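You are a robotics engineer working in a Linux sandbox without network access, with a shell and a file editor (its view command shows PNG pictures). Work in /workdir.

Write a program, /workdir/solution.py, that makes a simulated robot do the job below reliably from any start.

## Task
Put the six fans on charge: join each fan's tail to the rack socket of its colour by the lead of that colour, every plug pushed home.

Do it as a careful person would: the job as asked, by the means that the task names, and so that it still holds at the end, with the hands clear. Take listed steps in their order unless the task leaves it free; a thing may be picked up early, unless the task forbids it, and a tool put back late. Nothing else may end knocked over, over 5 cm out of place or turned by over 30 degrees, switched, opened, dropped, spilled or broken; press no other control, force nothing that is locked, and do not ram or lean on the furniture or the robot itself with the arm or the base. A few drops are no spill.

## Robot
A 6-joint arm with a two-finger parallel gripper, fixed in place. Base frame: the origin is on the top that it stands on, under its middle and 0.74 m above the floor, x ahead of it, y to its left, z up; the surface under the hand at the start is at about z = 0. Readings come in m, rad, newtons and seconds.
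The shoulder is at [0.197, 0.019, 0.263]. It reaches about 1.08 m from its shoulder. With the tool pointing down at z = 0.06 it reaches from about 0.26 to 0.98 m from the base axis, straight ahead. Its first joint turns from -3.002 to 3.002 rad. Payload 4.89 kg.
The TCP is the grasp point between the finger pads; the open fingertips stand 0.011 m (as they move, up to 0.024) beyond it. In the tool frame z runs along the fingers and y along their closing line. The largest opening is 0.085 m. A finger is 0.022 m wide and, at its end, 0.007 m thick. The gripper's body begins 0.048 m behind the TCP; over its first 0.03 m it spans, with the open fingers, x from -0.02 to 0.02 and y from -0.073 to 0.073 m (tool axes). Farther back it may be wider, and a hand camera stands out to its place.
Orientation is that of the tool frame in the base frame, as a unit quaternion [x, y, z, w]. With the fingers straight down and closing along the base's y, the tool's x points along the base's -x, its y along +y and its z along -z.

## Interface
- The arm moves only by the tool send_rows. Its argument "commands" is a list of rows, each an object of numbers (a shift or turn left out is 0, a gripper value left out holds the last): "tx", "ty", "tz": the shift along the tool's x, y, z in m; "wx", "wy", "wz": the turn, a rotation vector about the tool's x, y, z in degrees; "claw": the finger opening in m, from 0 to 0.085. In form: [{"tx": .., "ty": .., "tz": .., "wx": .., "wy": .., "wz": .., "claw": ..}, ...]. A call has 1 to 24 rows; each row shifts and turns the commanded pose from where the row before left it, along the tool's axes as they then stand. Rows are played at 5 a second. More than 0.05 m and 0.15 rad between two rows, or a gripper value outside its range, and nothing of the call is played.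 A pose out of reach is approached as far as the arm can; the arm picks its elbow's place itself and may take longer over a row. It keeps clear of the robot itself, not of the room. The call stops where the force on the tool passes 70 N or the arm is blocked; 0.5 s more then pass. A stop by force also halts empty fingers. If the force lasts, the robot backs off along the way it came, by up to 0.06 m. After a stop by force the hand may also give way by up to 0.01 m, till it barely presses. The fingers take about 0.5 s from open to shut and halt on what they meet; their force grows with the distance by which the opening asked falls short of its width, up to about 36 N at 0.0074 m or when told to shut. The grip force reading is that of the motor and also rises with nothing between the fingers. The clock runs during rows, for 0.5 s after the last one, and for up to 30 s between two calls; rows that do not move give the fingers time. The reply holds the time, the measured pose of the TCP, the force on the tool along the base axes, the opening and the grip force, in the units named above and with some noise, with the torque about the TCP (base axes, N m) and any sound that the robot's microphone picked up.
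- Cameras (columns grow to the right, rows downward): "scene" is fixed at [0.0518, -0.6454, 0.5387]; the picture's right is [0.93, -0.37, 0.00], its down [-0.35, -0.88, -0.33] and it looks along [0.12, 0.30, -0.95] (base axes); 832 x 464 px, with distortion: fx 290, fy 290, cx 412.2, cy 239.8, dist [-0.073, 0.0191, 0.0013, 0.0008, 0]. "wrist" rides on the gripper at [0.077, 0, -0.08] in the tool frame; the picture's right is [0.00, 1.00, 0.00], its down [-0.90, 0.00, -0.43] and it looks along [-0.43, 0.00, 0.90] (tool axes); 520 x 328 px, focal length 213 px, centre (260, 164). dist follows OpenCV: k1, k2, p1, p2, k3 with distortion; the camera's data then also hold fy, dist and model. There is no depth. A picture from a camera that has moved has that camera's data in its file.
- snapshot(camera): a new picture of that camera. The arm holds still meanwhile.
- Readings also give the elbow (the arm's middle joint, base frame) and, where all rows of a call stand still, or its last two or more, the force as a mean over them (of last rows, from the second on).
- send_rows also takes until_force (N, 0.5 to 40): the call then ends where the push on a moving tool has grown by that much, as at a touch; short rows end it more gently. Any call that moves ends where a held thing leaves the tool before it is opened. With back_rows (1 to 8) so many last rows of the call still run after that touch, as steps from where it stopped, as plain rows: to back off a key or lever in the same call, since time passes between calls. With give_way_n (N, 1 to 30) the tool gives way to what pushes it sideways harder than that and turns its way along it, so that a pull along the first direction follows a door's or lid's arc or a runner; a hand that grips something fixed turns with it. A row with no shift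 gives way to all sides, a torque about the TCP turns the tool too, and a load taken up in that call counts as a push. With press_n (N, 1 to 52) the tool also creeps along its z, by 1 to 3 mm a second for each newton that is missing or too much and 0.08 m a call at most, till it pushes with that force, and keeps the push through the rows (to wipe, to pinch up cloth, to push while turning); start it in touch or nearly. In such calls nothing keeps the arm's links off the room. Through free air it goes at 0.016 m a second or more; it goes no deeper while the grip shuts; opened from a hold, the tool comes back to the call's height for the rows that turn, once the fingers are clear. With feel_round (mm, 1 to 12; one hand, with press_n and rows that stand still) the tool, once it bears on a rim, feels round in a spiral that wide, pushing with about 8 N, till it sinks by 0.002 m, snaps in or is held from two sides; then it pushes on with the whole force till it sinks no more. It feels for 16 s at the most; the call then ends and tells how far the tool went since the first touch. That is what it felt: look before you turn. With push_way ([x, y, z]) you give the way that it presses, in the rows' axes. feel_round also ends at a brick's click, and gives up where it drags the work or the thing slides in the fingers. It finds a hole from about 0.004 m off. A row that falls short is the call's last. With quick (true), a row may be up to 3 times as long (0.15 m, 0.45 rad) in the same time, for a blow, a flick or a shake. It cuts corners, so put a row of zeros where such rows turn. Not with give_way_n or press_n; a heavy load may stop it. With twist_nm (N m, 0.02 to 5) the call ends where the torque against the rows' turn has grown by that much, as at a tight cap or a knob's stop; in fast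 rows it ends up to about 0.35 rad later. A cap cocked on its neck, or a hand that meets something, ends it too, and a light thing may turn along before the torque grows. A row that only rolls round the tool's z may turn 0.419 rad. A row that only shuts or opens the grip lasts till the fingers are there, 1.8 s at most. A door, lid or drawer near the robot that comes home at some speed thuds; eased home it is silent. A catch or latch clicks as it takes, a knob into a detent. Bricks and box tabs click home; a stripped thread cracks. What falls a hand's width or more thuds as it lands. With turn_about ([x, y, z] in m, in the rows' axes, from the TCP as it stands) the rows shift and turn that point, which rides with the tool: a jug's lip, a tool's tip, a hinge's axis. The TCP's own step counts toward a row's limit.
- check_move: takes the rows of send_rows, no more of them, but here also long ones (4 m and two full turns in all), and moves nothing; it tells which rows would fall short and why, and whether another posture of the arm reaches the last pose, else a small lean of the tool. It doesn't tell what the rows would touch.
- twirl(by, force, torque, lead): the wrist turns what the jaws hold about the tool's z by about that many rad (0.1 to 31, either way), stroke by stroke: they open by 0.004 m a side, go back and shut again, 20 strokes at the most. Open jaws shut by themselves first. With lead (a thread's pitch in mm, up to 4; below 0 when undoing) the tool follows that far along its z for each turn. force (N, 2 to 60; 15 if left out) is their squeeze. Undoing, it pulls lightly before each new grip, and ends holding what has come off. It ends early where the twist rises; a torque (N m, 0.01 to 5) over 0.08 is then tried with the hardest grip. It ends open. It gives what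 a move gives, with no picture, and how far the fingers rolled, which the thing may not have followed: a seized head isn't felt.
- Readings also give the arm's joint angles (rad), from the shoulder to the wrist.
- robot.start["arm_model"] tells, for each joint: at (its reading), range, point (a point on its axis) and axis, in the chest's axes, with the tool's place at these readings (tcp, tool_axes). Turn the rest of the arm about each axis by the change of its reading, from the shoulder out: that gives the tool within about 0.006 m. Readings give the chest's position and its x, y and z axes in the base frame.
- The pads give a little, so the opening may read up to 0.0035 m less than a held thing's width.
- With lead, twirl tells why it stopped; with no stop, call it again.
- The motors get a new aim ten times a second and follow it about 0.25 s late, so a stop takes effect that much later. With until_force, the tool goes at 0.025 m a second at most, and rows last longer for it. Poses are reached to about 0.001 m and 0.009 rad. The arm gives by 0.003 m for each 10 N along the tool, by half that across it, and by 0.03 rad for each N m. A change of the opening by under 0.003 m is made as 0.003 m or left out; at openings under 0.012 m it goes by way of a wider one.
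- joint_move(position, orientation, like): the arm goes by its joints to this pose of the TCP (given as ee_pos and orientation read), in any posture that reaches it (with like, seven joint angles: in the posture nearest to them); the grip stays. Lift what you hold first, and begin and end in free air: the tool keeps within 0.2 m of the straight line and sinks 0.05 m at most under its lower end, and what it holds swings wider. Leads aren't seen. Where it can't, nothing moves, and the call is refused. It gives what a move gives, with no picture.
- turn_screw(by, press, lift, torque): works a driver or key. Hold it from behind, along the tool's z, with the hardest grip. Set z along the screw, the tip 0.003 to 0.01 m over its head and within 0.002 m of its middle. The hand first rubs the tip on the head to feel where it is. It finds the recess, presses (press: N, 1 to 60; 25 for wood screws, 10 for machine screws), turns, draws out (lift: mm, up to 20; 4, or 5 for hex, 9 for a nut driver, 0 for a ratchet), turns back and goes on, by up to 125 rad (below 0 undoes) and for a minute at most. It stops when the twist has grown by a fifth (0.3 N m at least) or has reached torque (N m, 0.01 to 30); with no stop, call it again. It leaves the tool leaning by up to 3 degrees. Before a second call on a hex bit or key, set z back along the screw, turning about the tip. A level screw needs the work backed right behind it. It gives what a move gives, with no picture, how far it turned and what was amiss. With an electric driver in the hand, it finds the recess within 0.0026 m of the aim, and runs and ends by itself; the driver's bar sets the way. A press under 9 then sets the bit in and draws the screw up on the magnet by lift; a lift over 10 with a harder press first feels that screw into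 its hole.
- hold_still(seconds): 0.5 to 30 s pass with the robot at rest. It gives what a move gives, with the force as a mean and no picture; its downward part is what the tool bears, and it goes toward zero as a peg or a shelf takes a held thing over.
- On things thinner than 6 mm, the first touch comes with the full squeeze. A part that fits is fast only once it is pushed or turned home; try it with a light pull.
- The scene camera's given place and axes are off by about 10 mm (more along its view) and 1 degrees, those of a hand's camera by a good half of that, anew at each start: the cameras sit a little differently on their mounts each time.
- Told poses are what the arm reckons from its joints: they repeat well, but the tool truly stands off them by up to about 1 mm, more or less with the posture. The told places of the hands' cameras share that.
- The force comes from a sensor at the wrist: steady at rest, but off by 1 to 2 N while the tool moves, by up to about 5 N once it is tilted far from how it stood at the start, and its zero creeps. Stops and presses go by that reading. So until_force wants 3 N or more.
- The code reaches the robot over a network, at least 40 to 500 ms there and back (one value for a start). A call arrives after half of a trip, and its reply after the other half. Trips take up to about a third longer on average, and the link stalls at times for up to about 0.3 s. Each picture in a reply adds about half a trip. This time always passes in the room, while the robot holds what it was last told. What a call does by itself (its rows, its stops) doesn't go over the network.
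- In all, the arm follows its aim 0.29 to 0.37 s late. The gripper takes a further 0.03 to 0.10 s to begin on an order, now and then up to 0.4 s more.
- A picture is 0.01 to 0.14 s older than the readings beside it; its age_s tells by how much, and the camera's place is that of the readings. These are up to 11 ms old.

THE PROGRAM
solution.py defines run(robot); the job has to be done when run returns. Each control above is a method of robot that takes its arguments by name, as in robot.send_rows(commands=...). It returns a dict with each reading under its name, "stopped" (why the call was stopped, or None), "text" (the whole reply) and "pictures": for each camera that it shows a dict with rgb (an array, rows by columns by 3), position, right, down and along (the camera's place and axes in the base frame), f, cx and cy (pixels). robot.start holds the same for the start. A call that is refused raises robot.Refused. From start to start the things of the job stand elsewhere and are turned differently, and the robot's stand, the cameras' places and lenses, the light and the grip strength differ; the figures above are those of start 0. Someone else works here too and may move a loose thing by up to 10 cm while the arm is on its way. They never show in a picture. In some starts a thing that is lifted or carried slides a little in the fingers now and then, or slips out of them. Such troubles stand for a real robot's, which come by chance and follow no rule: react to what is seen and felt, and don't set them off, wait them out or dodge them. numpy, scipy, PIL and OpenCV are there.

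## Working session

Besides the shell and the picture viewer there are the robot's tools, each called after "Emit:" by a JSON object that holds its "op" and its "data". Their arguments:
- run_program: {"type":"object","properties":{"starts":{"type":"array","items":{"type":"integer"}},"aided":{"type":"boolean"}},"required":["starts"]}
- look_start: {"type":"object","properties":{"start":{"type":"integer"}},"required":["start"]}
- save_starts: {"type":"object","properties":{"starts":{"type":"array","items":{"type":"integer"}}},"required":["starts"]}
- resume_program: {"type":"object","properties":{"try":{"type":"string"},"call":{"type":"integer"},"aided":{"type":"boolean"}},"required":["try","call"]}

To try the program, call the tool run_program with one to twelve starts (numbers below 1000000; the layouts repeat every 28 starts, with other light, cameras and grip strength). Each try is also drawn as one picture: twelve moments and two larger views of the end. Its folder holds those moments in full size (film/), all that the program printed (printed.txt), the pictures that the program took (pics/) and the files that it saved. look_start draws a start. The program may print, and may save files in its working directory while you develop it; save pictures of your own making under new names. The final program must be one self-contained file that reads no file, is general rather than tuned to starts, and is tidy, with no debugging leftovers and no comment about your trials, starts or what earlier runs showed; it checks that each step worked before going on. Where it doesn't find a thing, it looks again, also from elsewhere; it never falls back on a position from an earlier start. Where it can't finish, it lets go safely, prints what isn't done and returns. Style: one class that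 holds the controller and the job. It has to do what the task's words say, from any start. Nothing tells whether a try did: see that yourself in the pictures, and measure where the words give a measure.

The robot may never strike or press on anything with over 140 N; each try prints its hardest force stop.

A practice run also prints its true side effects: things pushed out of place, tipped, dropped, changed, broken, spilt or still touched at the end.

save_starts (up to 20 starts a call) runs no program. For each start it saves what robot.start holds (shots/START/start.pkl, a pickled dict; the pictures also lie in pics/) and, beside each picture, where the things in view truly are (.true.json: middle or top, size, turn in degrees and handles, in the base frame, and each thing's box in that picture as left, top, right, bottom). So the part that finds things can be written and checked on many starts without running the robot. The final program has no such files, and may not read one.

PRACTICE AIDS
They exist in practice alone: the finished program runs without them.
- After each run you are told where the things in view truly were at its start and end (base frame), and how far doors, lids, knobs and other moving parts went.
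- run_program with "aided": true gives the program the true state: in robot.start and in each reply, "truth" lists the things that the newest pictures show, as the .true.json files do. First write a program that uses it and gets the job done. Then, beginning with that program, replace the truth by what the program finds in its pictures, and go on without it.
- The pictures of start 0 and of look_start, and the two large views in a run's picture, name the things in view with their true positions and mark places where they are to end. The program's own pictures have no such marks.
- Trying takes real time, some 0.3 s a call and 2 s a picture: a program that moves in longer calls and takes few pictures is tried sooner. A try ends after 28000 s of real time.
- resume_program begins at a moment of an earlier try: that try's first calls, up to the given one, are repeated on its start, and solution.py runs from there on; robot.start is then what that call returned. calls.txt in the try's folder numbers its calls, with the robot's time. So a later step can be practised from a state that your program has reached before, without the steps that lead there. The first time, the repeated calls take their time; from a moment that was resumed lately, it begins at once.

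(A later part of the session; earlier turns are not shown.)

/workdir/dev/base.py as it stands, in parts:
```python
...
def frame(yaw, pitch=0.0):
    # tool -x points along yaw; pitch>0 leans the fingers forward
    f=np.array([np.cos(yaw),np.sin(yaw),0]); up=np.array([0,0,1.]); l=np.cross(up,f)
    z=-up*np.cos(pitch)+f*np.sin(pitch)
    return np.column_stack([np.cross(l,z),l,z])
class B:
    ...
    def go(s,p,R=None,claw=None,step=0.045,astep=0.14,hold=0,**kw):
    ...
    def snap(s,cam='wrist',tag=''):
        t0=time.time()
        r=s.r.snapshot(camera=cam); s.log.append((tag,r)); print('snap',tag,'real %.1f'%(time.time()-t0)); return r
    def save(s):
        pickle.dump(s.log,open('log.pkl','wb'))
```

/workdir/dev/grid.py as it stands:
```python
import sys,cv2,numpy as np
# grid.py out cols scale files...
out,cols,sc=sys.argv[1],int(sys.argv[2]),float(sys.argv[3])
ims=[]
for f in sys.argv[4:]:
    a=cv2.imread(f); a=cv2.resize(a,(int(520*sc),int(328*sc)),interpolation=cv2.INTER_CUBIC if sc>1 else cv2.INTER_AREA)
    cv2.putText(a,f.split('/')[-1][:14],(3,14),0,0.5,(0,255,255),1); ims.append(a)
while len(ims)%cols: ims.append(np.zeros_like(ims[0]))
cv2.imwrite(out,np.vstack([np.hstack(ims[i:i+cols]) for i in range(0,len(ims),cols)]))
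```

View /workdir/dev/a.png

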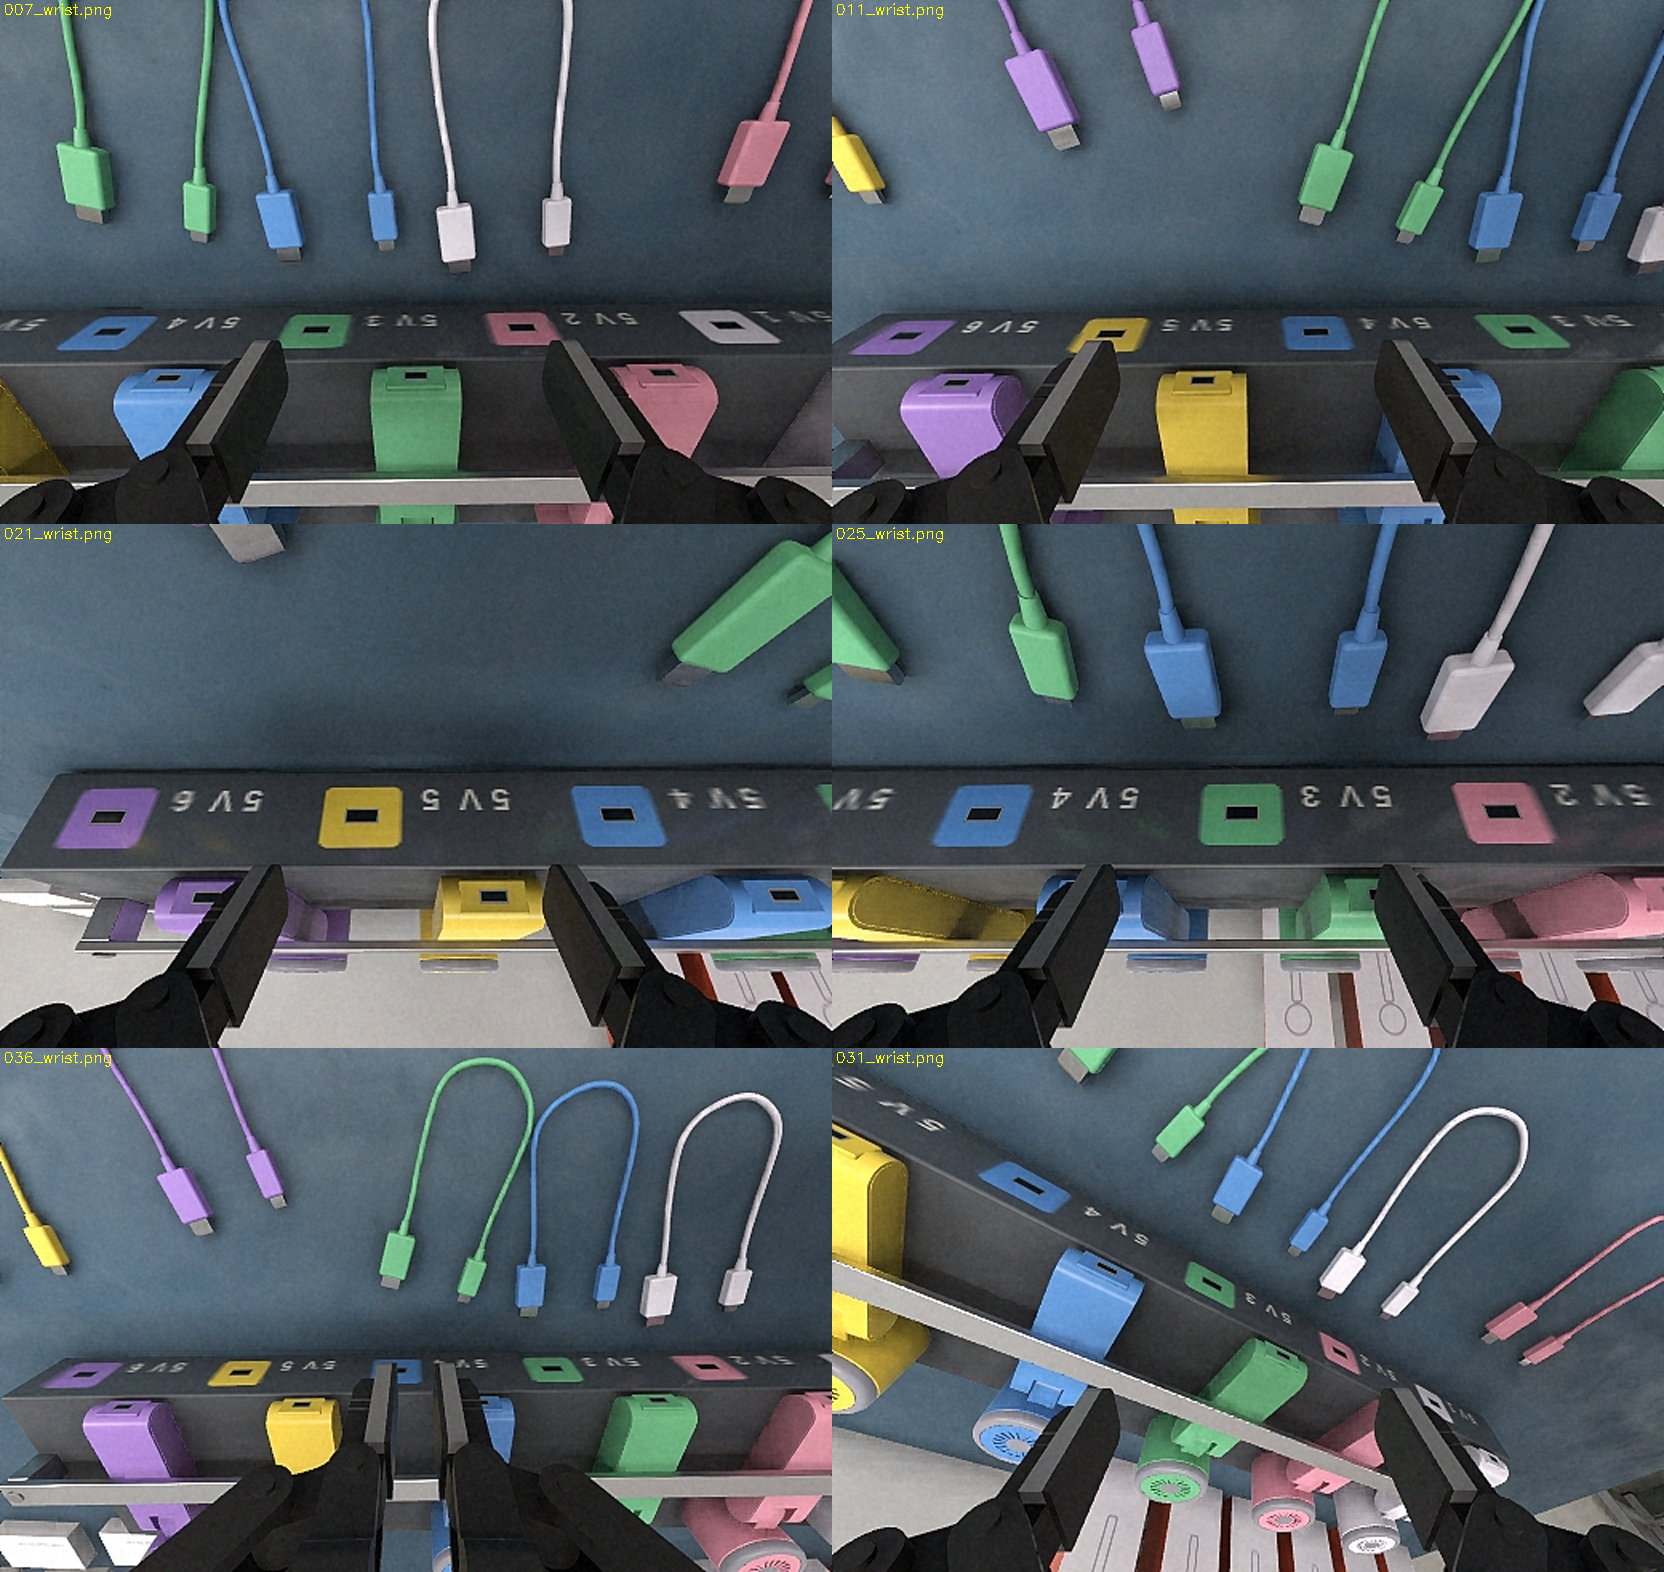

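```bash
cd /workdir; cat > dev/holes0.py <<'E'
import pickle,numpy as np,cv2
from scipy.spatial.transform import Rotation as Rot
from scipy.optimize import least_squares
L=pickle.load(open('runs/004_start0/log.pkl','rb'))
P=[r['pictures']['wrist'] for t,r in L if 'wrist' in r['pictures']]
print(P[0].keys())
def holes(rgb):
    v=rgb.max(2).astype(np.float32)
    cl=cv2.morphologyEx(v,cv2.MORPH_CLOSE,np.ones((15,15),np.uint8))
    m=((v<0.5*cl)&(cl>90)).astype(np.uint8)
    n,lab,st,ce=cv2.connectedComponentsWithStats(m)
    out=[]
    for i in range(1,n):
        if not 12<st[i,4]<600: continue
        k=(lab==i).astype(np.uint8)
        ring=(cv2.dilate(k,np.ones((7,7),np.uint8))>0)&~(cv2.dilate(k,np.ones((5,5),np.uint8))>0)
        c=rgb[ring].astype(float)
        if np.percentile(c.max(1),5)<70 or v[k>0].min()>45: continue
        out.append((ce[i],st[i,4],np.median(c,0)))
    return out
for j,p in enumerate(P):
    R=np.column_stack([p['right'],p['down'],p['along']])
    for c,a,col in holes(p['rgb']):
        d=R@np.array([(c[0]-p['cx'])/p['f'],(c[1]-p['cy'])/p['f'],1])
        q=p['position']+d*(0.335-p['position'][0])/d[0]
        print(j,np.round(c,1),a,col,np.round(q,4))
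E
python3 dev/holes0.py | head -100; cd runs/004_start0/pics;  python3 -c "
import cv2,numpy as np
a=cv2.imread('021_wrist.png')[150:290,170:390];b=cv2.imread('011_wrist.png')[180:320,130:350]
cv2.imwrite('/workdir/dev/a.png',cv2.resize(np.vstack([a,b]),None,fx=5,fy=5,interpolation=cv2.INTER_CUBIC))"
```

```text
dict_keys(['position', 'right', 'down', 'along', 'f', 'cx', 'cy', 'age_s', 'rgb'])
0 [269.   92.9] 171 [61.5 85.5 92.5] [ 0.335  -0.4892 -1.2193]
0 [ 29.8 110.7] 19 [107.5 106.5 106. ] [ 0.335  -1.5568 -0.6079]
0 [ 45.1 137.3] 18 [ 81.5 101.5 102. ] [ 0.335  -1.1584 -0.2447]
0 [423.3 177.5] 17 [148. 145. 151.] [ 0.335 -0.247 -0.016]
0 [355.8 178.5] 17 [145.  102.  113.5] [ 0.335  -0.374  -0.0117]
0 [151.  180.5] 16 [172. 153.  78.] [ 0.335  -0.7465 -0.0029]
0 [484.9 218. ] 82 [140.  136.  134.5] [ 0.335  -0.2408  0.0977]
0 [460.9 277.5] 43 [127. 121. 126.] [ 0.335  -0.3502  0.1875]
1 [163.3 119.7] 32 [133.5 134.  143. ] [ 0.335  -0.5949 -0.3536]
1 [220.2 117.5] 16 [185. 180. 185.] [ 0.335  -0.4552 -0.3788]
1 [337.6 202.5] 65 [117. 113. 118.] [ 0.335  -0.2691 -0.0029]
1 [209.4 203.7] 54 [142.5  92.  104.5] [ 3.35e-01 -4.02e-01 -2.00e-04]
1 [ 79.1 205.5] 61 [ 75. 133.  96.] [ 0.335  -0.5335  0.0033]
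1 [428.6 230.6] 60 [133. 127. 133.] [ 0.335  -0.2035  0.0379]
1 [273.6 232.5] 55 [138.   87.5 100. ] [ 0.335  -0.3381  0.0406]
1 [118.2 234. ] 40 [ 82.  137.5 100.5] [ 0.335  -0.47    0.0429]
2 [135.3  19.4] 211 [106. 155. 150.] [ 0.335  -0.0202  1.054 ]
2 [130.3  57.3] 46 [71.5 86.  95. ] [0.335  3.5954 7.586 ]
2 [128.5  98.3] 75 [68. 85. 92.] [ 0.335  -0.981  -0.7085]
2 [454.5 203.3] 70 [138.  133.5 139. ] [ 0.335  -0.2476 -0.0025]
2 [325.8 204.5] 62 [136.5  86.   99.5] [ 0.335  -0.3822  0.    ]
2 [197.7 205.8] 51 [ 68. 120.  86.] [ 0.335  -0.5133  0.0025]
2 [ 67.8 207.5] 58 [ 67.  107.5 158. ] [ 0.335  -0.6432  0.0057]
2 [413.4 232.5] 53 [146.5  93.5 105.5] [ 0.335  -0.3178  0.0398]
2 [259.5 234.5] 56 [ 71. 120.  87.] [ 0.335  -0.4503  0.0424]
2 [105. 236.] 39 [ 73.  111.  159.5] [ 0.335  -0.5802  0.0444]
3 [79.1 61.2] 52 [ 84.   98.  111.5] [ 0.335  46.9908 62.0811]
3 [19.6 81.2] 67 [ 84.5  86.5 112. ] [ 0.335  -2.357  -1.5273]
3 [189.   87.5] 24 [ 69.5 109.   93. ] [ 0.335  -0.9602 -1.1146]
3 [187.2 134. ] 14 [ 76.   90.5 102.5] [ 0.335  -0.6986 -0.2384]
3 [441.  204.5] 62 [165.  105.5 121. ] [ 0.335  -0.3622 -0.0012]
3 [313.2 206. ] 46 [ 69. 121.  87.] [ 0.335  -0.4952  0.0019]
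3 [ 56.7 208.5] 62 [197.5 173.   73. ] [ 0.335  -0.7532  0.007 ]
3 [185.  207.5] 60 [ 63. 104. 154.] [ 0.335  -0.6254  0.0049]
3 [398.4 234.5] 53 [ 80. 132.  96.] [ 0.335  -0.4313  0.0416]
3 [245. 236.] 39 [ 65.5 101.  143. ] [ 0.335  -0.5622  0.0437]
3 [ 91.  237.5] 56 [207.5 180.   73. ] [ 0.335  -0.6909  0.0459]
4 [427.6  28.1] 315 [ 96. 143. 129.] [ 0.335  -1.3622  1.2482]
4 [ 7.2 77.9] 48 [81. 96. 88.] [ 0.335  -2.9546 -1.9043]
4 [152.6  83.3] 40 [73. 85. 99.] [ 0.335  -1.3918 -1.3837]
4 [ 29.5 111.8] 106 [ 87. 107.  98.] [ 0.335  -1.3263 -0.4486]
4 [429.6 205.7] 55 [ 71. 121.  89.] [ 0.335  -0.4761  0.001 ]
4 [302.  207.5] 60 [ 55.  89. 131.] [ 0.335  -0.6074  0.0044]
4 [ 46.2 209.5] 58 [122.  97. 158.] [ 0.335  -0.8621  0.0085]
4 [231.4 237.5] 55 [161.5 137.   54. ] [ 0.335  -0.6737  0.0453]
4 [ 77.5 239. ] 40 [127. 101. 161.] [ 0.335  -0.8009  0.0474]
5 [35.7  3.2] 18 [203.5 178.   95. ] [ 0.335  -0.1875  0.8326]
5 [122.9  13.3] 35 [137. 125.  93.] [ 0.335  -0.3356  0.953 ]
5 [44.1 19.6] 22 [ 88.  104.5  91. ] [0.335  0.0013 1.0614]
5 [62.4 60.4] 118 [158.  133.5  89.5] [ 0.335  17.9821 22.5568]
5 [131.   48.5] 50 [72.5 86.5 91. ] [0.335  0.6522 2.799 ]
5 [140.6  77.3] 32 [84.  84.5 86.5] [ 0.335  -1.8971 -2.0179]
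5 [ 89.7 101.8] 38 [70.  86.5 70.5] [ 0.335  -1.3774 -0.625 ]
5 [155.1 120.1] 19 [71. 87. 88.] [ 0.335  -1.0154 -0.3532]
5 [ 93.3 126.1] 52 [74.  91.5 83. ] [ 0.335  -1.1316 -0.2968]
5 [417.1 206.9] 48 [ 56.5  92.  136. ] [ 0.335  -0.5898  0.0033]
5 [290.1 208.5] 63 [150.5 128.   48.5] [ 0.335  -0.7193  0.0063]
5 [517.3 234.9] 14 [ 62.  99. 146.] [ 0.335  -0.5303  0.0421]
5 [217.2 238.5] 52 [102.   79.5 129. ] [ 0.335  -0.785   0.0468]
6 [202.8  78. ] 30 [105.   91.5  80. ] [ 0.335  -1.3844 -1.9606]
6 [405.1 209.5] 65 [156. 135.  52.] [ 0.335  -0.7036  0.0063]
6 [278.  210.5] 60 [ 94.  73. 121.] [ 0.335  -0.8312  0.0083]
6 [506.1 237.6] 56 [171.5 149.   62.5] [ 0.335  -0.6416  0.0441]
6 [517.2 294.3] 32 [178. 157.  68.] [ 0.335  -0.6853  0.0928]
7 [370.4 181.9] 135 [175. 152.  62.] [ 0.335  -0.7112  0.02  ]
7 [211. 183.] 133 [105.   82.5 134.5] [ 0.335  -0.838   0.0207]
7 [472.  231.6] 96 [184. 160.  66.] [ 0.335  -0.6495  0.0586]
7 [291.8 233.5] 92 [102.   80.  127.5] [ 0.335  -0.7768  0.0597]
7 [464.8 261. ] 256 [169.5 171.  130. ] [ 0.335  -0.6637  0.0776]
7 [185.5 269.5] 24 [187.  183.5 181. ] [ 0.335  -0.8476  0.0823]
8 [225.4 182.2] 142 [172. 148.  57.] [ 0.335  -0.7272  0.0202]
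8 [385.2 181.3] 143 [ 66.  105.5 155. ] [ 0.335  -0.5994  0.0192]
8 [ 67.4 183. ] 130 [125.5  98.  161. ] [ 0.335  -0.8535  0.0211]
8 [489.9 231.8] 87 [ 72. 109. 161.] [ 0.335  -0.5369  0.0584]
8 [308.4 232.5] 95 [162.  140.5  64.5] [ 0.335  -0.6652  0.0592]
8 [ 69.5 234.1] 16 [100.5 101.  104. ] [ 0.335  -0.8339  0.0606]
8 [473.8 261.7] 590 [127. 162. 166.] [ 0.335  -0.5579  0.0778]
8 [ 63.9 268.6] 22 [196.  193.  191.5] [ 0.335  -0.8277  0.0826]
9 [401.5 180. ] 136 [ 74.  125.   91.5] [ 0.335  -0.4864  0.0184]
9 [ 79.5 182. ] 136 [179. 156.  66.] [ 0.335  -0.7434  0.0206]
9 [239.9 181. ] 134 [ 60.  94. 138.] [ 0.335  -0.6155  0.0195]
9 [509.5 231.5] 96 [ 85.5 138.  102. ] [ 0.335  -0.4237  0.0585]
9 [325.5 232.5] 94 [ 53.  79. 116.] [ 0.335  -0.5533  0.0594]
9 [ 22.9 263.9] 253 [168. 163. 162.] [ 0.335  -0.7553  0.0799]
9 [250.4 262.7] 133 [153.  150.  146.5] [ 0.335  -0.6056  0.0789]
9 [478.  262.4] 450 [144.  130.5 131.5] [ 0.335  -0.4559  0.0783]
10 [517.  103.8] 19 [180. 170. 176.] [ 0.335  -0.244  -0.0662]
10 [255.8 180.5] 155 [ 74. 128.  92.] [ 0.335  -0.5035  0.0188]
10 [418.4 179.5] 156 [160. 104. 118.] [ 0.335  -0.3731  0.0177]
10 [ 94.6 181. ] 134 [ 69.5 111.  161. ] [ 0.335  -0.6327  0.0195]
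10 [ 16.  218.7] 227 [83.5 78.  73.5] [ 0.335  -0.6784  0.05  ]
10 [491.2 262.4] 312 [177. 163. 169.] [ 0.335  -0.3474  0.0782]
10 [289.1 262.3] 473 [143. 150. 148.] [ 0.335  -0.4808  0.0785]
10 [514.6 271.2] 13 [131.  123.5 128. ] [ 0.335  -0.335   0.0834]
11 [90.5 31.7] 348 [ 56.  78. 119.] [ 0.335  -0.6211 -0.1942]
11 [185.   75.8] 24 [170.  165.5 173. ] [ 0.335  -0.4826 -0.1072]
11 [270.8 178.7] 151 [164. 108. 121.] [ 0.335  -0.3914  0.0177]
11 [435.2 177.5] 163 [159. 154. 162.] [ 0.335  -0.2595  0.0164]
11 [107.4 179.9] 137 [ 89. 151. 111.] [ 0.335  -0.5221  0.019 ]Exception ignored on flushing sys.stdout:
BrokenPipeError: [Errno 32] Broken pipe
```

View /workdir/dev/a.png

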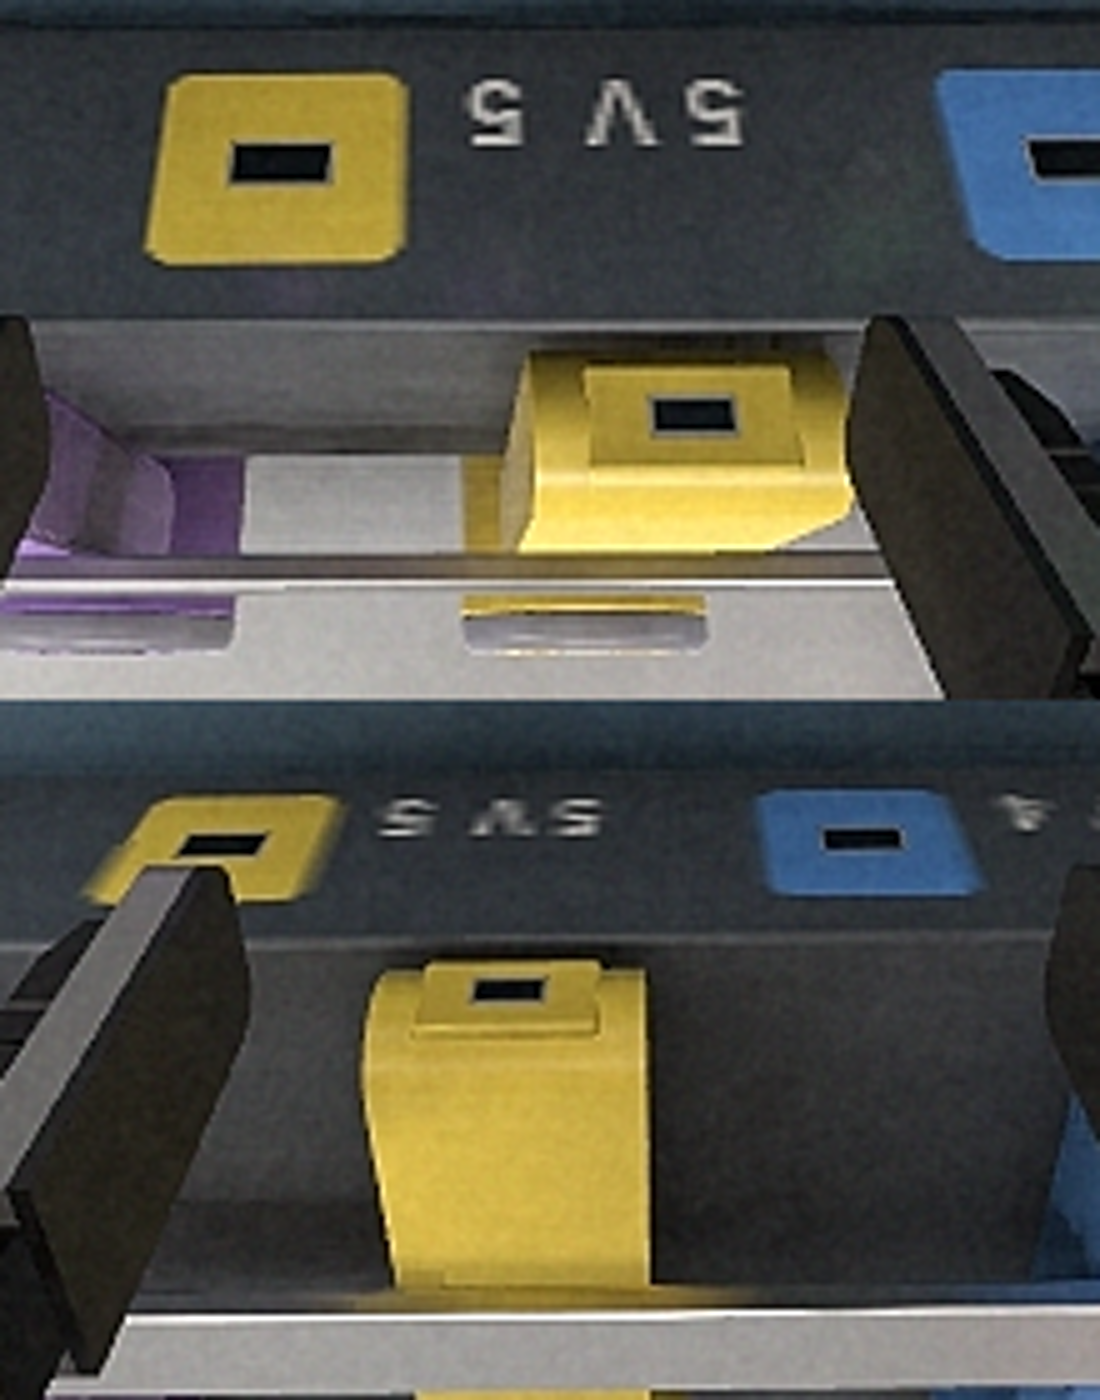

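```bash
cd /workdir; cat > dev/holes1.py <<'E'
import pickle,numpy as np,cv2
from scipy.spatial.transform import Rotation as Rot
from scipy.optimize import least_squares
L=pickle.load(open('runs/004_start0/log.pkl','rb'))
P=[r['pictures']['wrist'] for t,r in L if 'wrist' in r['pictures']]
def holes(rgb):
    v=rgb.max(2).astype(np.float32)
    cl=cv2.morphologyEx(v,cv2.MORPH_CLOSE,np.ones((15,15),np.uint8))
    m=((v<0.5*cl)&(cl>90)).astype(np.uint8)
    n,lab,st,ce=cv2.connectedComponentsWithStats(m)
    out=[]
    for i in range(1,n):
        if not 12<st[i,4]<600: continue
        k=(lab==i).astype(np.uint8)
        d1=cv2.dilate(k,np.ones((3,3),np.uint8))>0
        ring=(cv2.dilate(k,np.ones((7,7),np.uint8))>0)&~(cv2.dilate(k,np.ones((5,5),np.uint8))>0)
        c=rgb[ring].astype(float)
        if np.percentile(c.max(1),5)<70 or v[k>0].min()>45: continue
        lo=np.percentile(v[k>0],30); hi=np.median(c.max(1))
        w=np.clip((0.8*hi-v)/(0.8*hi-lo),0,1)*d1
        yy,xx=np.nonzero(d1); ww=w[yy,xx]
        out.append((np.array([xx@ww,yy@ww])/ww.sum(),ww.sum(),np.median(c,0)))
    return out
X0=np.array([[0.315,-0.277-0.112*i,0.025] for i in range(6)]+[[0.32,-0.222-0.112*i,0.062] for i in range(6)])
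obs=[]
def proj(p,X,d):
    R=np.column_stack([p['right'],p['down'],p['along']]); c=p['position']+R@d[:3]; R=R@Rot.from_rotvec(d[3:6]).as_matrix()
    q=(X-c)@R
    return q[...,:2]/q[...,2:]*p['f']*(1+d[6])+[p['cx']-0.5,p['cy']-0.5]
for j,p in enumerate(P):
    U=proj(p,X0,np.zeros(7))
    for c,a,col in holes(p['rgb']):
        e=np.linalg.norm(U-c,axis=1); i=e.argmin()
        if e[i]<22 and j>0: obs.append((j,i,c,a))
def res(x):
    X=x[7:].reshape(-1,3)
    return np.concatenate([proj(P[j],X[i],x[:7])-c for j,i,c,a in obs]+[x[6:7]*FW])
for FW in (1,1e4):
  s=least_squares(res,np.r_[np.zeros(7),X0.ravel()],loss='soft_l1',f_scale=0.3,x_scale=0.001)
  r=res(s.x)[:-1].reshape(-1,2); print(len(obs),np.median(np.abs(r),0),np.sort(np.abs(r).max(1))[-12:].round(2))
  print(s.x[:3]*1000,np.degrees(s.x[3:6]),s.x[6]); X=s.x[7:].reshape(-1,3)
  u=X[0]-X[5];u/=np.linalg.norm(u);n=np.cross(u,[0,0,1]);print(u,X[:6].mean(0))
  print(np.c_[X*1000,(X-X[:6].mean(0))@np.column_stack([n,u,np.cross(n,u)])*1000].round(1))
E
python3 dev/holes1.py
```

```text
71 [0.12196844 0.08669121] [ 0.33  0.34  0.38  0.39  0.5   0.55  0.75  1.02  1.17  2.33  3.45 26.14]
[-1.13578553 -3.52473531  4.35718711] [-0.44077606  0.50074241  0.0429966 ] 0.0012286050214173159
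[-1.21467028e-02  9.99926211e-01  1.70955878e-04] [ 0.31488503 -0.55758608  0.02591853]
[[ 3.115e+02 -2.824e+02  2.600e+01 -0.000e+00  2.752e+02 -0.000e+00]
 [ 3.129e+02 -3.926e+02  2.590e+01  0.000e+00  1.650e+02 -0.000e+00]
 [ 3.143e+02 -5.026e+02  2.580e+01  1.000e-01  5.500e+01 -1.000e-01]
 [ 3.156e+02 -6.127e+02  2.590e+01  0.000e+00 -5.510e+01  0.000e+00]
 [ 3.168e+02 -7.226e+02  2.600e+01 -1.000e-01 -1.651e+02  1.000e-01]
 [ 3.182e+02 -8.326e+02  2.590e+01 -0.000e+00 -2.750e+02 -0.000e+00]
 [ 3.121e+02 -2.281e+02  5.880e+01  1.200e+00  3.295e+02  3.280e+01]
 [ 3.121e+02 -3.397e+02  6.010e+01 -1.000e-01  2.179e+02  3.410e+01]
 [ 3.135e+02 -4.496e+02  6.010e+01 -1.000e-01  1.080e+02  3.420e+01]
 [ 3.152e+02 -5.596e+02  5.950e+01  3.000e-01 -2.000e+00  3.360e+01]
 [ 3.159e+02 -6.697e+02  6.010e+01 -4.000e-01 -1.121e+02  3.420e+01]
 [ 3.171e+02 -7.796e+02  6.010e+01 -5.000e-01 -2.220e+02  3.420e+01]]
71 [0.1132247 0.0802885] [ 0.33  0.34  0.37  0.39  0.51  0.56  0.74  1.04  1.17  2.33  3.47 26.14]
[-1.13426437 -3.40687235  4.52405388] [-0.42381674  0.50099053  0.0420149 ] 1.2536939740437604e-07
[-1.21198524e-02  9.99926542e-01  1.38151498e-04] [ 0.31491123 -0.5575855   0.02599203]
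[[ 3.115e+02 -2.824e+02  2.600e+01 -0.000e+00  2.752e+02 -0.000e+00]
 [ 3.129e+02 -3.926e+02  2.600e+01 -0.000e+00  1.650e+02  0.000e+00]
 [ 3.144e+02 -5.026e+02  2.590e+01  1.000e-01  5.500e+01 -1.000e-01]
 [ 3.156e+02 -6.127e+02  2.600e+01  0.000e+00 -5.510e+01  0.000e+00]
 [ 3.168e+02 -7.226e+02  2.610e+01 -1.000e-01 -1.651e+02  1.000e-01]
 [ 3.182e+02 -8.326e+02  2.590e+01 -0.000e+00 -2.750e+02 -0.000e+00]
 [ 3.039e+02 -2.374e+02  6.750e+01 -7.100e+00  3.203e+02  4.150e+01]
 [ 3.122e+02 -3.397e+02  6.010e+01 -1.000e-01  2.179e+02  3.410e+01]
 [ 3.135e+02 -4.496e+02  6.010e+01 -1.000e-01  1.080e+02  3.410e+01]
 [ 3.153e+02 -5.596e+02  5.960e+01  4.000e-01 -2.000e+00  3.360e+01]
 [ 3.159e+02 -6.697e+02  6.010e+01 -3.000e-01 -1.122e+02  3.410e+01]
 [ 3.171e+02 -7.796e+02  6.010e+01 -5.000e-01 -2.220e+02  3.410e+01]]
```

```bash
cd /workdir; cat > dev/rect.py <<'E'
import pickle,numpy as np,cv2
from scipy.spatial.transform import Rotation as Rot
L=pickle.load(open('runs/004_start0/log.pkl','rb'))
P=[r['pictures']['wrist'] for t,r in L if 'wrist' in r['pictures']]
d=np.r_[np.array([-1.134,-3.407,4.524])/1000,np.radians([-0.4238,0.501,0.042])]
def proj(p,X):
    R=np.column_stack([p['right'],p['down'],p['along']]); c=p['position']+R@d[:3]; R=R@Rot.from_rotvec(d[3:6]).as_matrix()
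    q=(X-c)@R
    return q[...,:2]/q[...,2:]*p['f']+[p['cx']-0.5,p['cy']-0.5]
out=[]
for j,c,yaw,z in ((4,(0.201,-0.74),16,0.009),(4,(0.187,-0.689),16,0.008),(2,(0.268,-0.428),9,0.009),(2,(0.26,-0.376),9,0.008)):
    a=np.radians(yaw);f=np.array([np.cos(a),np.sin(a),0]);l=np.array([-f[1],f[0],0])
    s,t=np.meshgrid(np.arange(-500,300)*1e-4,np.arange(-150,150)*1e-4)
    X=np.r_[c,z]+s[...,None]*f+t[...,None]*l
    U=proj(P[j],X).astype(np.float32)
    im=cv2.remap(P[j]['rgb'],U[...,0],U[...,1],cv2.INTER_CUBIC)
    for k in range(0,800,50): cv2.line(im,(k,0),(k,20 if k!=500 else 40),(255,255,0))
    for k in range(0,300,50): cv2.line(im,(780,k),(800,k),(255,255,0))
    out.append(im)
cv2.imwrite('dev/a.png',np.vstack([np.hstack(out[:2]),np.hstack(out[2:])])[...,::-1])
E
python3 dev/rect.py
cat dev/base.py > solution.py; cat >> solution.py <<'E'
def show(r,n):
    for x in r['truth']:
        if n in x['name']: print('   ',{k:v for k,v in x.items() if k!='box'})
def run(robot):
    b=B(robot)
    a=np.radians(9);f=np.array([np.cos(a),np.sin(a),0])
    c=np.array([0.268,-0.428,0])-0.008*f
    b.go(c+[0,0,0.10],frame(a),claw=0.032)
    b.go(c+[0,0,0.04]); b.snap()
    for z in (0.03,0.028,0.026,0.025,0.024,0.023,0.022):
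        r=b.go(c+[0,0,z],hold=2)
        if r['contact_force'][2]>4: break
    b.go(b.p+[0,0,0.003]); b.snap()
    b.go(b.p,claw=0.0,hold=3); show(b.snap(),'white')
    b.go(b.p+[0,0,0.04]); show(b.snap(),'white')
    a=np.radians(0.7);f=np.array([np.cos(a),np.sin(a),0])
    h=np.array([0.3115,-0.2824,0.026+0.0215])
    b.go(h-0.045*f+[0,0,0.02],frame(a)); show(b.snap(),'white')
    b.go(h-0.040*f); show(b.snap(),'white'); b.snap('scene')
    b.save()
E
```

```text
(no output)
```

View /workdir/dev/a.png

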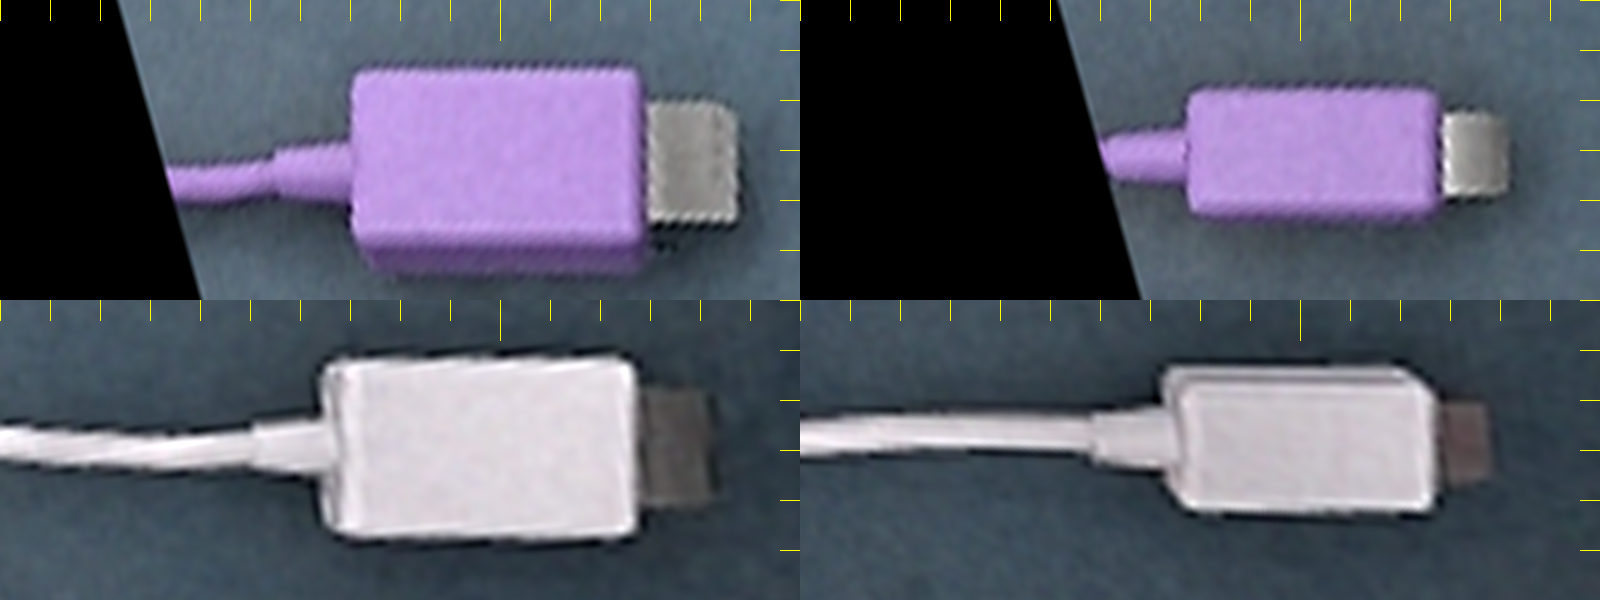

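Emit:
{"op": "run_program", "data": {"starts": [0], "aided": true}}

```text
start 0: the program ran to its end; ended at 26 s after 21 calls; force stops 0; side effects: white lead rack is still touched; picture: runs/005_start0/film.png
truly, at the start (base frame, m): white lead middle [0.19, -0.413, 0.002]; small white plug middle [0.26, -0.376, 0.004], turned -81.0 degrees; large white plug middle [0.268, -0.428, 0.005], turned -81.0 degrees; pink lead middle [0.153, -0.26, 0.002]; small pink plug middle [0.228, -0.234, 0.004], turned -90.0 degrees; large pink plug middle [0.227, -0.287, 0.005], turned -90.0 degrees; green lead middle [0.174, -0.566, 0.002]; small green plug middle [0.253, -0.561, 0.004], turned -105.0 degrees; large green plug middle [0.239, -0.612, 0.005], turned -105.0 degrees; blue lead middle [0.185, -0.498, 0.002]; small blue plug middle [0.257, -0.467, 0.004], turned -86.0 degrees; large blue plug middle [0.261, -0.52, 0.005], turned -86.0 degrees; yellow lead middle [0.158, -0.871, 0.002]; small yellow plug middle [0.231, -0.841, 0.004], turned -86.0 degrees; large yellow plug middle [0.234, -0.894, 0.005], turned -86.0 degrees; purple lead middle [0.122, -0.734, 0.002]
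truly, at the end (base frame, m): white lead middle [0.209, -0.306, 0.016]; small white plug middle [0.264, -0.357, 0.007], turned -137.0 degrees; large white plug middle [0.279, -0.283, 0.027], turned -89.0 degrees; pink lead middle [0.153, -0.26, 0.002]; small pink plug middle [0.228, -0.234, 0.004], turned -90.0 degrees; large pink plug middle [0.227, -0.287, 0.005], turned -90.0 degrees; green lead middle [0.174, -0.566, 0.002]; small green plug middle [0.253, -0.561, 0.004], turned -105.0 degrees; large green plug middle [0.239, -0.612, 0.005], turned -105.0 degrees; blue lead middle [0.185, -0.498, 0.002]; small blue plug middle [0.257, -0.467, 0.004], turned -86.0 degrees; large blue plug middle [0.261, -0.52, 0.005], turned -86.0 degrees; yellow lead middle [0.158, -0.871, 0.002]; small yellow plug middle [0.231, -0.841, 0.004], turned -86.0 degrees; large yellow plug middle [0.234, -0.894, 0.005], turned -86.0 degrees; purple lead middle [0.122, -0.734, 0.002]
18.6 real 1.5 None 
snap  real 0.8
    {'name': 'white lead', 'centre': [0.19, -0.412, 0.002], 'corners': [[0.155, -0.396, 0.002], [0.159, -0.438, 0.002], [0.247, -0.431, 0.005], [0.242, -0.378, 0.004]], 'top_z': 0.005}
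    {'name': 'small white plug', 'centre': [0.26, -0.376, 0.004], 'size': [0.013, 0.008, 0.04], 'yaw': -81.0, 'tilt': 90, 'foot_top_z': [0.0, 0.008]}
    {'name': 'large white plug', 'centre': [0.268, -0.428, 0.005], 'size': [0.018, 0.009, 0.047], 'yaw': -81.0, 'tilt': 90, 'foot_top_z': [0.0, 0.009]}
go [ 0.2601 -0.4293  0.065 ] err [ 0.2 -0.  -0.4] [-0.34 -0.03  0.28] F [-0.4, 0.4, 0.5] T [-0.05, -0.06, -0.01] gap 0.0179 35.5 t 20.4 real 1.4 None 
snap  real 0.8
    {'name': 'white lead', 'centre': [0.192, -0.414, 0.018], 'corners': [[0.156, -0.401, 0.006], [0.162, -0.441, 0.021], [0.247, -0.432, 0.045], [0.242, -0.378, 0.005]], 'top_z': 0.045}
    {'name': 'small white plug', 'centre': [0.26, -0.375, 0.005], 'size': [0.013, 0.008, 0.04], 'yaw': -81.0, 'tilt': 90, 'foot_top_z': [0.0, 0.009]}
    {'name': 'large white plug', 'centre': [0.268, -0.428, 0.045], 'size': [0.018, 0.009, 0.047], 'yaw': -81.0, 'tilt': 90, 'foot_top_z': [0.04, 0.049]}
go [ 0.2665 -0.2829  0.0675] err [-0.2  0.5 -0.4] [-0.11 -0.23  0.24] F [0.1, -0.1, 0.2] T [0.0, 0.01, 0.01] gap 0.0179 36.0 t 22.7 real 3.0 None 
snap  real 1.0
    {'name': 'white lead', 'centre': [0.206, -0.304, 0.023], 'corners': [[0.168, -0.293, 0.014], [0.169, -0.31, 0.033], [0.252, -0.344, 0.007], [0.253, -0.283, 0.047]], 'top_z': 0.047}
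    {'name': 'small white plug', 'centre': [0.264, -0.358, 0.007], 'size': [0.013, 0.008, 0.04], 'yaw': -137.0, 'tilt': 90, 'foot_top_z': [0.0, 0.013]}
    {'name': 'large white plug', 'centre': [0.274, -0.283, 0.047], 'size': [0.018, 0.009, 0.047], 'yaw': -89.0, 'tilt': 90, 'foot_top_z': [0.043, 0.052]}
go [ 0.2715 -0.2829  0.0475] err [-0.1  0.3 -0.6] [-0.11 -0.23  0.24] F [-0.6, 0.2, 1.6] T [-0.03, -0.08, 0.02] gap 0.0179 35.3 t 24.5 real 2.6 None 
snap  real 1.3
    {'name': 'white lead', 'centre': [0.209, -0.305, 0.017], 'corners': [[0.17, -0.31, 0.025], [0.252, -0.344, 0.007], [0.258, -0.283, 0.027], [0.172, -0.293, 0.012]], 'top_z': 0.031}
    {'name': 'small white plug', 'centre': [0.265, -0.357, 0.007], 'size': [0.013, 0.008, 0.04], 'yaw': -137.0, 'tilt': 90, 'foot_top_z': [0.0, 0.014]}
    {'name': 'large white plug', 'centre': [0.279, -0.283, 0.027], 'size': [0.018, 0.009, 0.047], 'yaw': -89.0, 'tilt': 90, 'foot_top_z': [0.023, 0.032]}
snap  real 1.7
```

```bash
cd /workdir; grep -v "^    " runs/005_start0/printed.txt | head -20; cat runs/005_start0/calls.txt | tail -8; ls runs/005_start0/pics | grep png; cd runs/005_start0/pics; python3 ../../../dev/grid.py ../../../dev/a.png 2 1.6 $(ls *wrist.png | tail -6)
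```

```text
go [ 0.2601 -0.4293  0.1   ] err [-0.5  0.4 -0.2] [-0.34 -0.03  0.17] F [-0.3, 0.0, 0.6] T [0.01, -0.04, 0.01] gap 0.032 0.1 t 1.8 real 0.7 None 
go [ 0.2601 -0.4293  0.04  ] err [ 0.2  0.4 -0.9] [-0.34 -0.03  0.17] F [-0.8, 0.0, 1.3] T [0.0, -0.12, 0.01] gap 0.032 0.0 t 3.2 real 0.6 None 
snap  real 0.5
go [ 0.2601 -0.4293  0.03  ] err [0.3 0.3 0.1] [-0.34 -0.03  0.17] F [0.2, 0.5, 0.8] T [-0.07, 0.03, 0.01] gap 0.032 0.0 t 5.3 real 0.7 None 
go [ 0.2601 -0.4293  0.028 ] err [ 0.3  0.3 -0.1] [-0.34 -0.03  0.17] F [-0.2, 0.7, 1.2] T [-0.11, -0.02, 0.01] gap 0.032 0.1 t 6.8 real 0.9 None 
go [ 0.2601 -0.4293  0.026 ] err [ 0.1  0.3 -0.3] [-0.34 -0.03  0.17] F [-0.5, 0.0, 0.9] T [-0.01, -0.07, 0.01] gap 0.032 0.1 t 8.4 real 0.7 None 
go [ 0.2601 -0.4293  0.025 ] err [ 0.3  0.2 -0.1] [-0.34 -0.03  0.17] F [-0.3, 0.1, 1.4] T [-0.02, -0.05, 0.02] gap 0.032 0.1 t 10.0 real 0.7 None 
go [ 0.2601 -0.4293  0.024 ] err [ 0.2  0.1 -0.3] [-0.34 -0.03  0.17] F [-0.1, 0.6, 1.2] T [-0.09, -0.01, 0.01] gap 0.032 0.1 t 11.6 real 0.7 None 
go [ 0.2601 -0.4293  0.023 ] err [0.2 0.1 0.2] [-0.23 -0.02  0.17] F [-0.4, 0.8, 2.7] T [-0.11, -0.07, 0.03] gap 0.032 0.1 t 13.2 real 0.9 None 
go [ 0.2601 -0.4293  0.022 ] err [0.2 0.1 1.2] [-0.23 -0.02  0.17] F [-0.5, 1.2, 4.0] T [-0.14, -0.05, 0.0] gap 0.032 0.1 t 14.8 real 0.8 None 
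go [ 0.2601 -0.4293  0.025 ] err [ 0.2  0.1 -0.9] [-0.34 -0.03  0.17] F [0.2, 0.5, 0.9] T [-0.07, 0.03, 0.01] gap 0.032 0.1 t 16.0 real 0.6 None 
snap  real 0.5
go [ 0.2601 -0.4293  0.025 ] err [ 0.2  0.1 -0.8] [-0.34 -0.03  0.17] F [0.5, 0.4, 0.9] T [-0.06, 0.07, 0.01] gap 0.0179 36.0 t 18.6 real 1.5 None 
snap  real 0.8
go [ 0.2601 -0.4293  0.065 ] err [ 0.2 -0.  -0.4] [-0.34 -0.03  0.28] F [-0.4, 0.4, 0.5] T [-0.05, -0.06, -0.01] gap 0.0179 35.5 t 20.4 real 1.4 None 
snap  real 0.8
go [ 0.2665 -0.2829  0.0675] err [-0.2  0.5 -0.4] [-0.11 -0.23  0.24] F [0.1, -0.1, 0.2] T [0.0, 0.01, 0.01] gap 0.0179 36.0 t 22.7 real 3.0 None 
snap  real 1.0
go [ 0.2715 -0.2829  0.0475] err [-0.1  0.3 -0.6] [-0.11 -0.23  0.24] F [-0.6, 0.2, 1.6] T [-0.03, -0.08, 0.02] gap 0.0179 35.3 t 24.5 real 2.6 None 
snap  real 1.3
14 19.0 s snapshot
15 20.4 s send_rows
16 20.7 s snapshot
17 22.7 s send_rows
18 23.1 s snapshot
19 24.5 s send_rows
20 24.9 s snapshot
21 25.4 s snapshot
000_scene.png
000_wrist.png
003_wrist.png
014_wrist.png
017_wrist.png
019_wrist.png
021_wrist.png
024_wrist.png
025_scene.png
```

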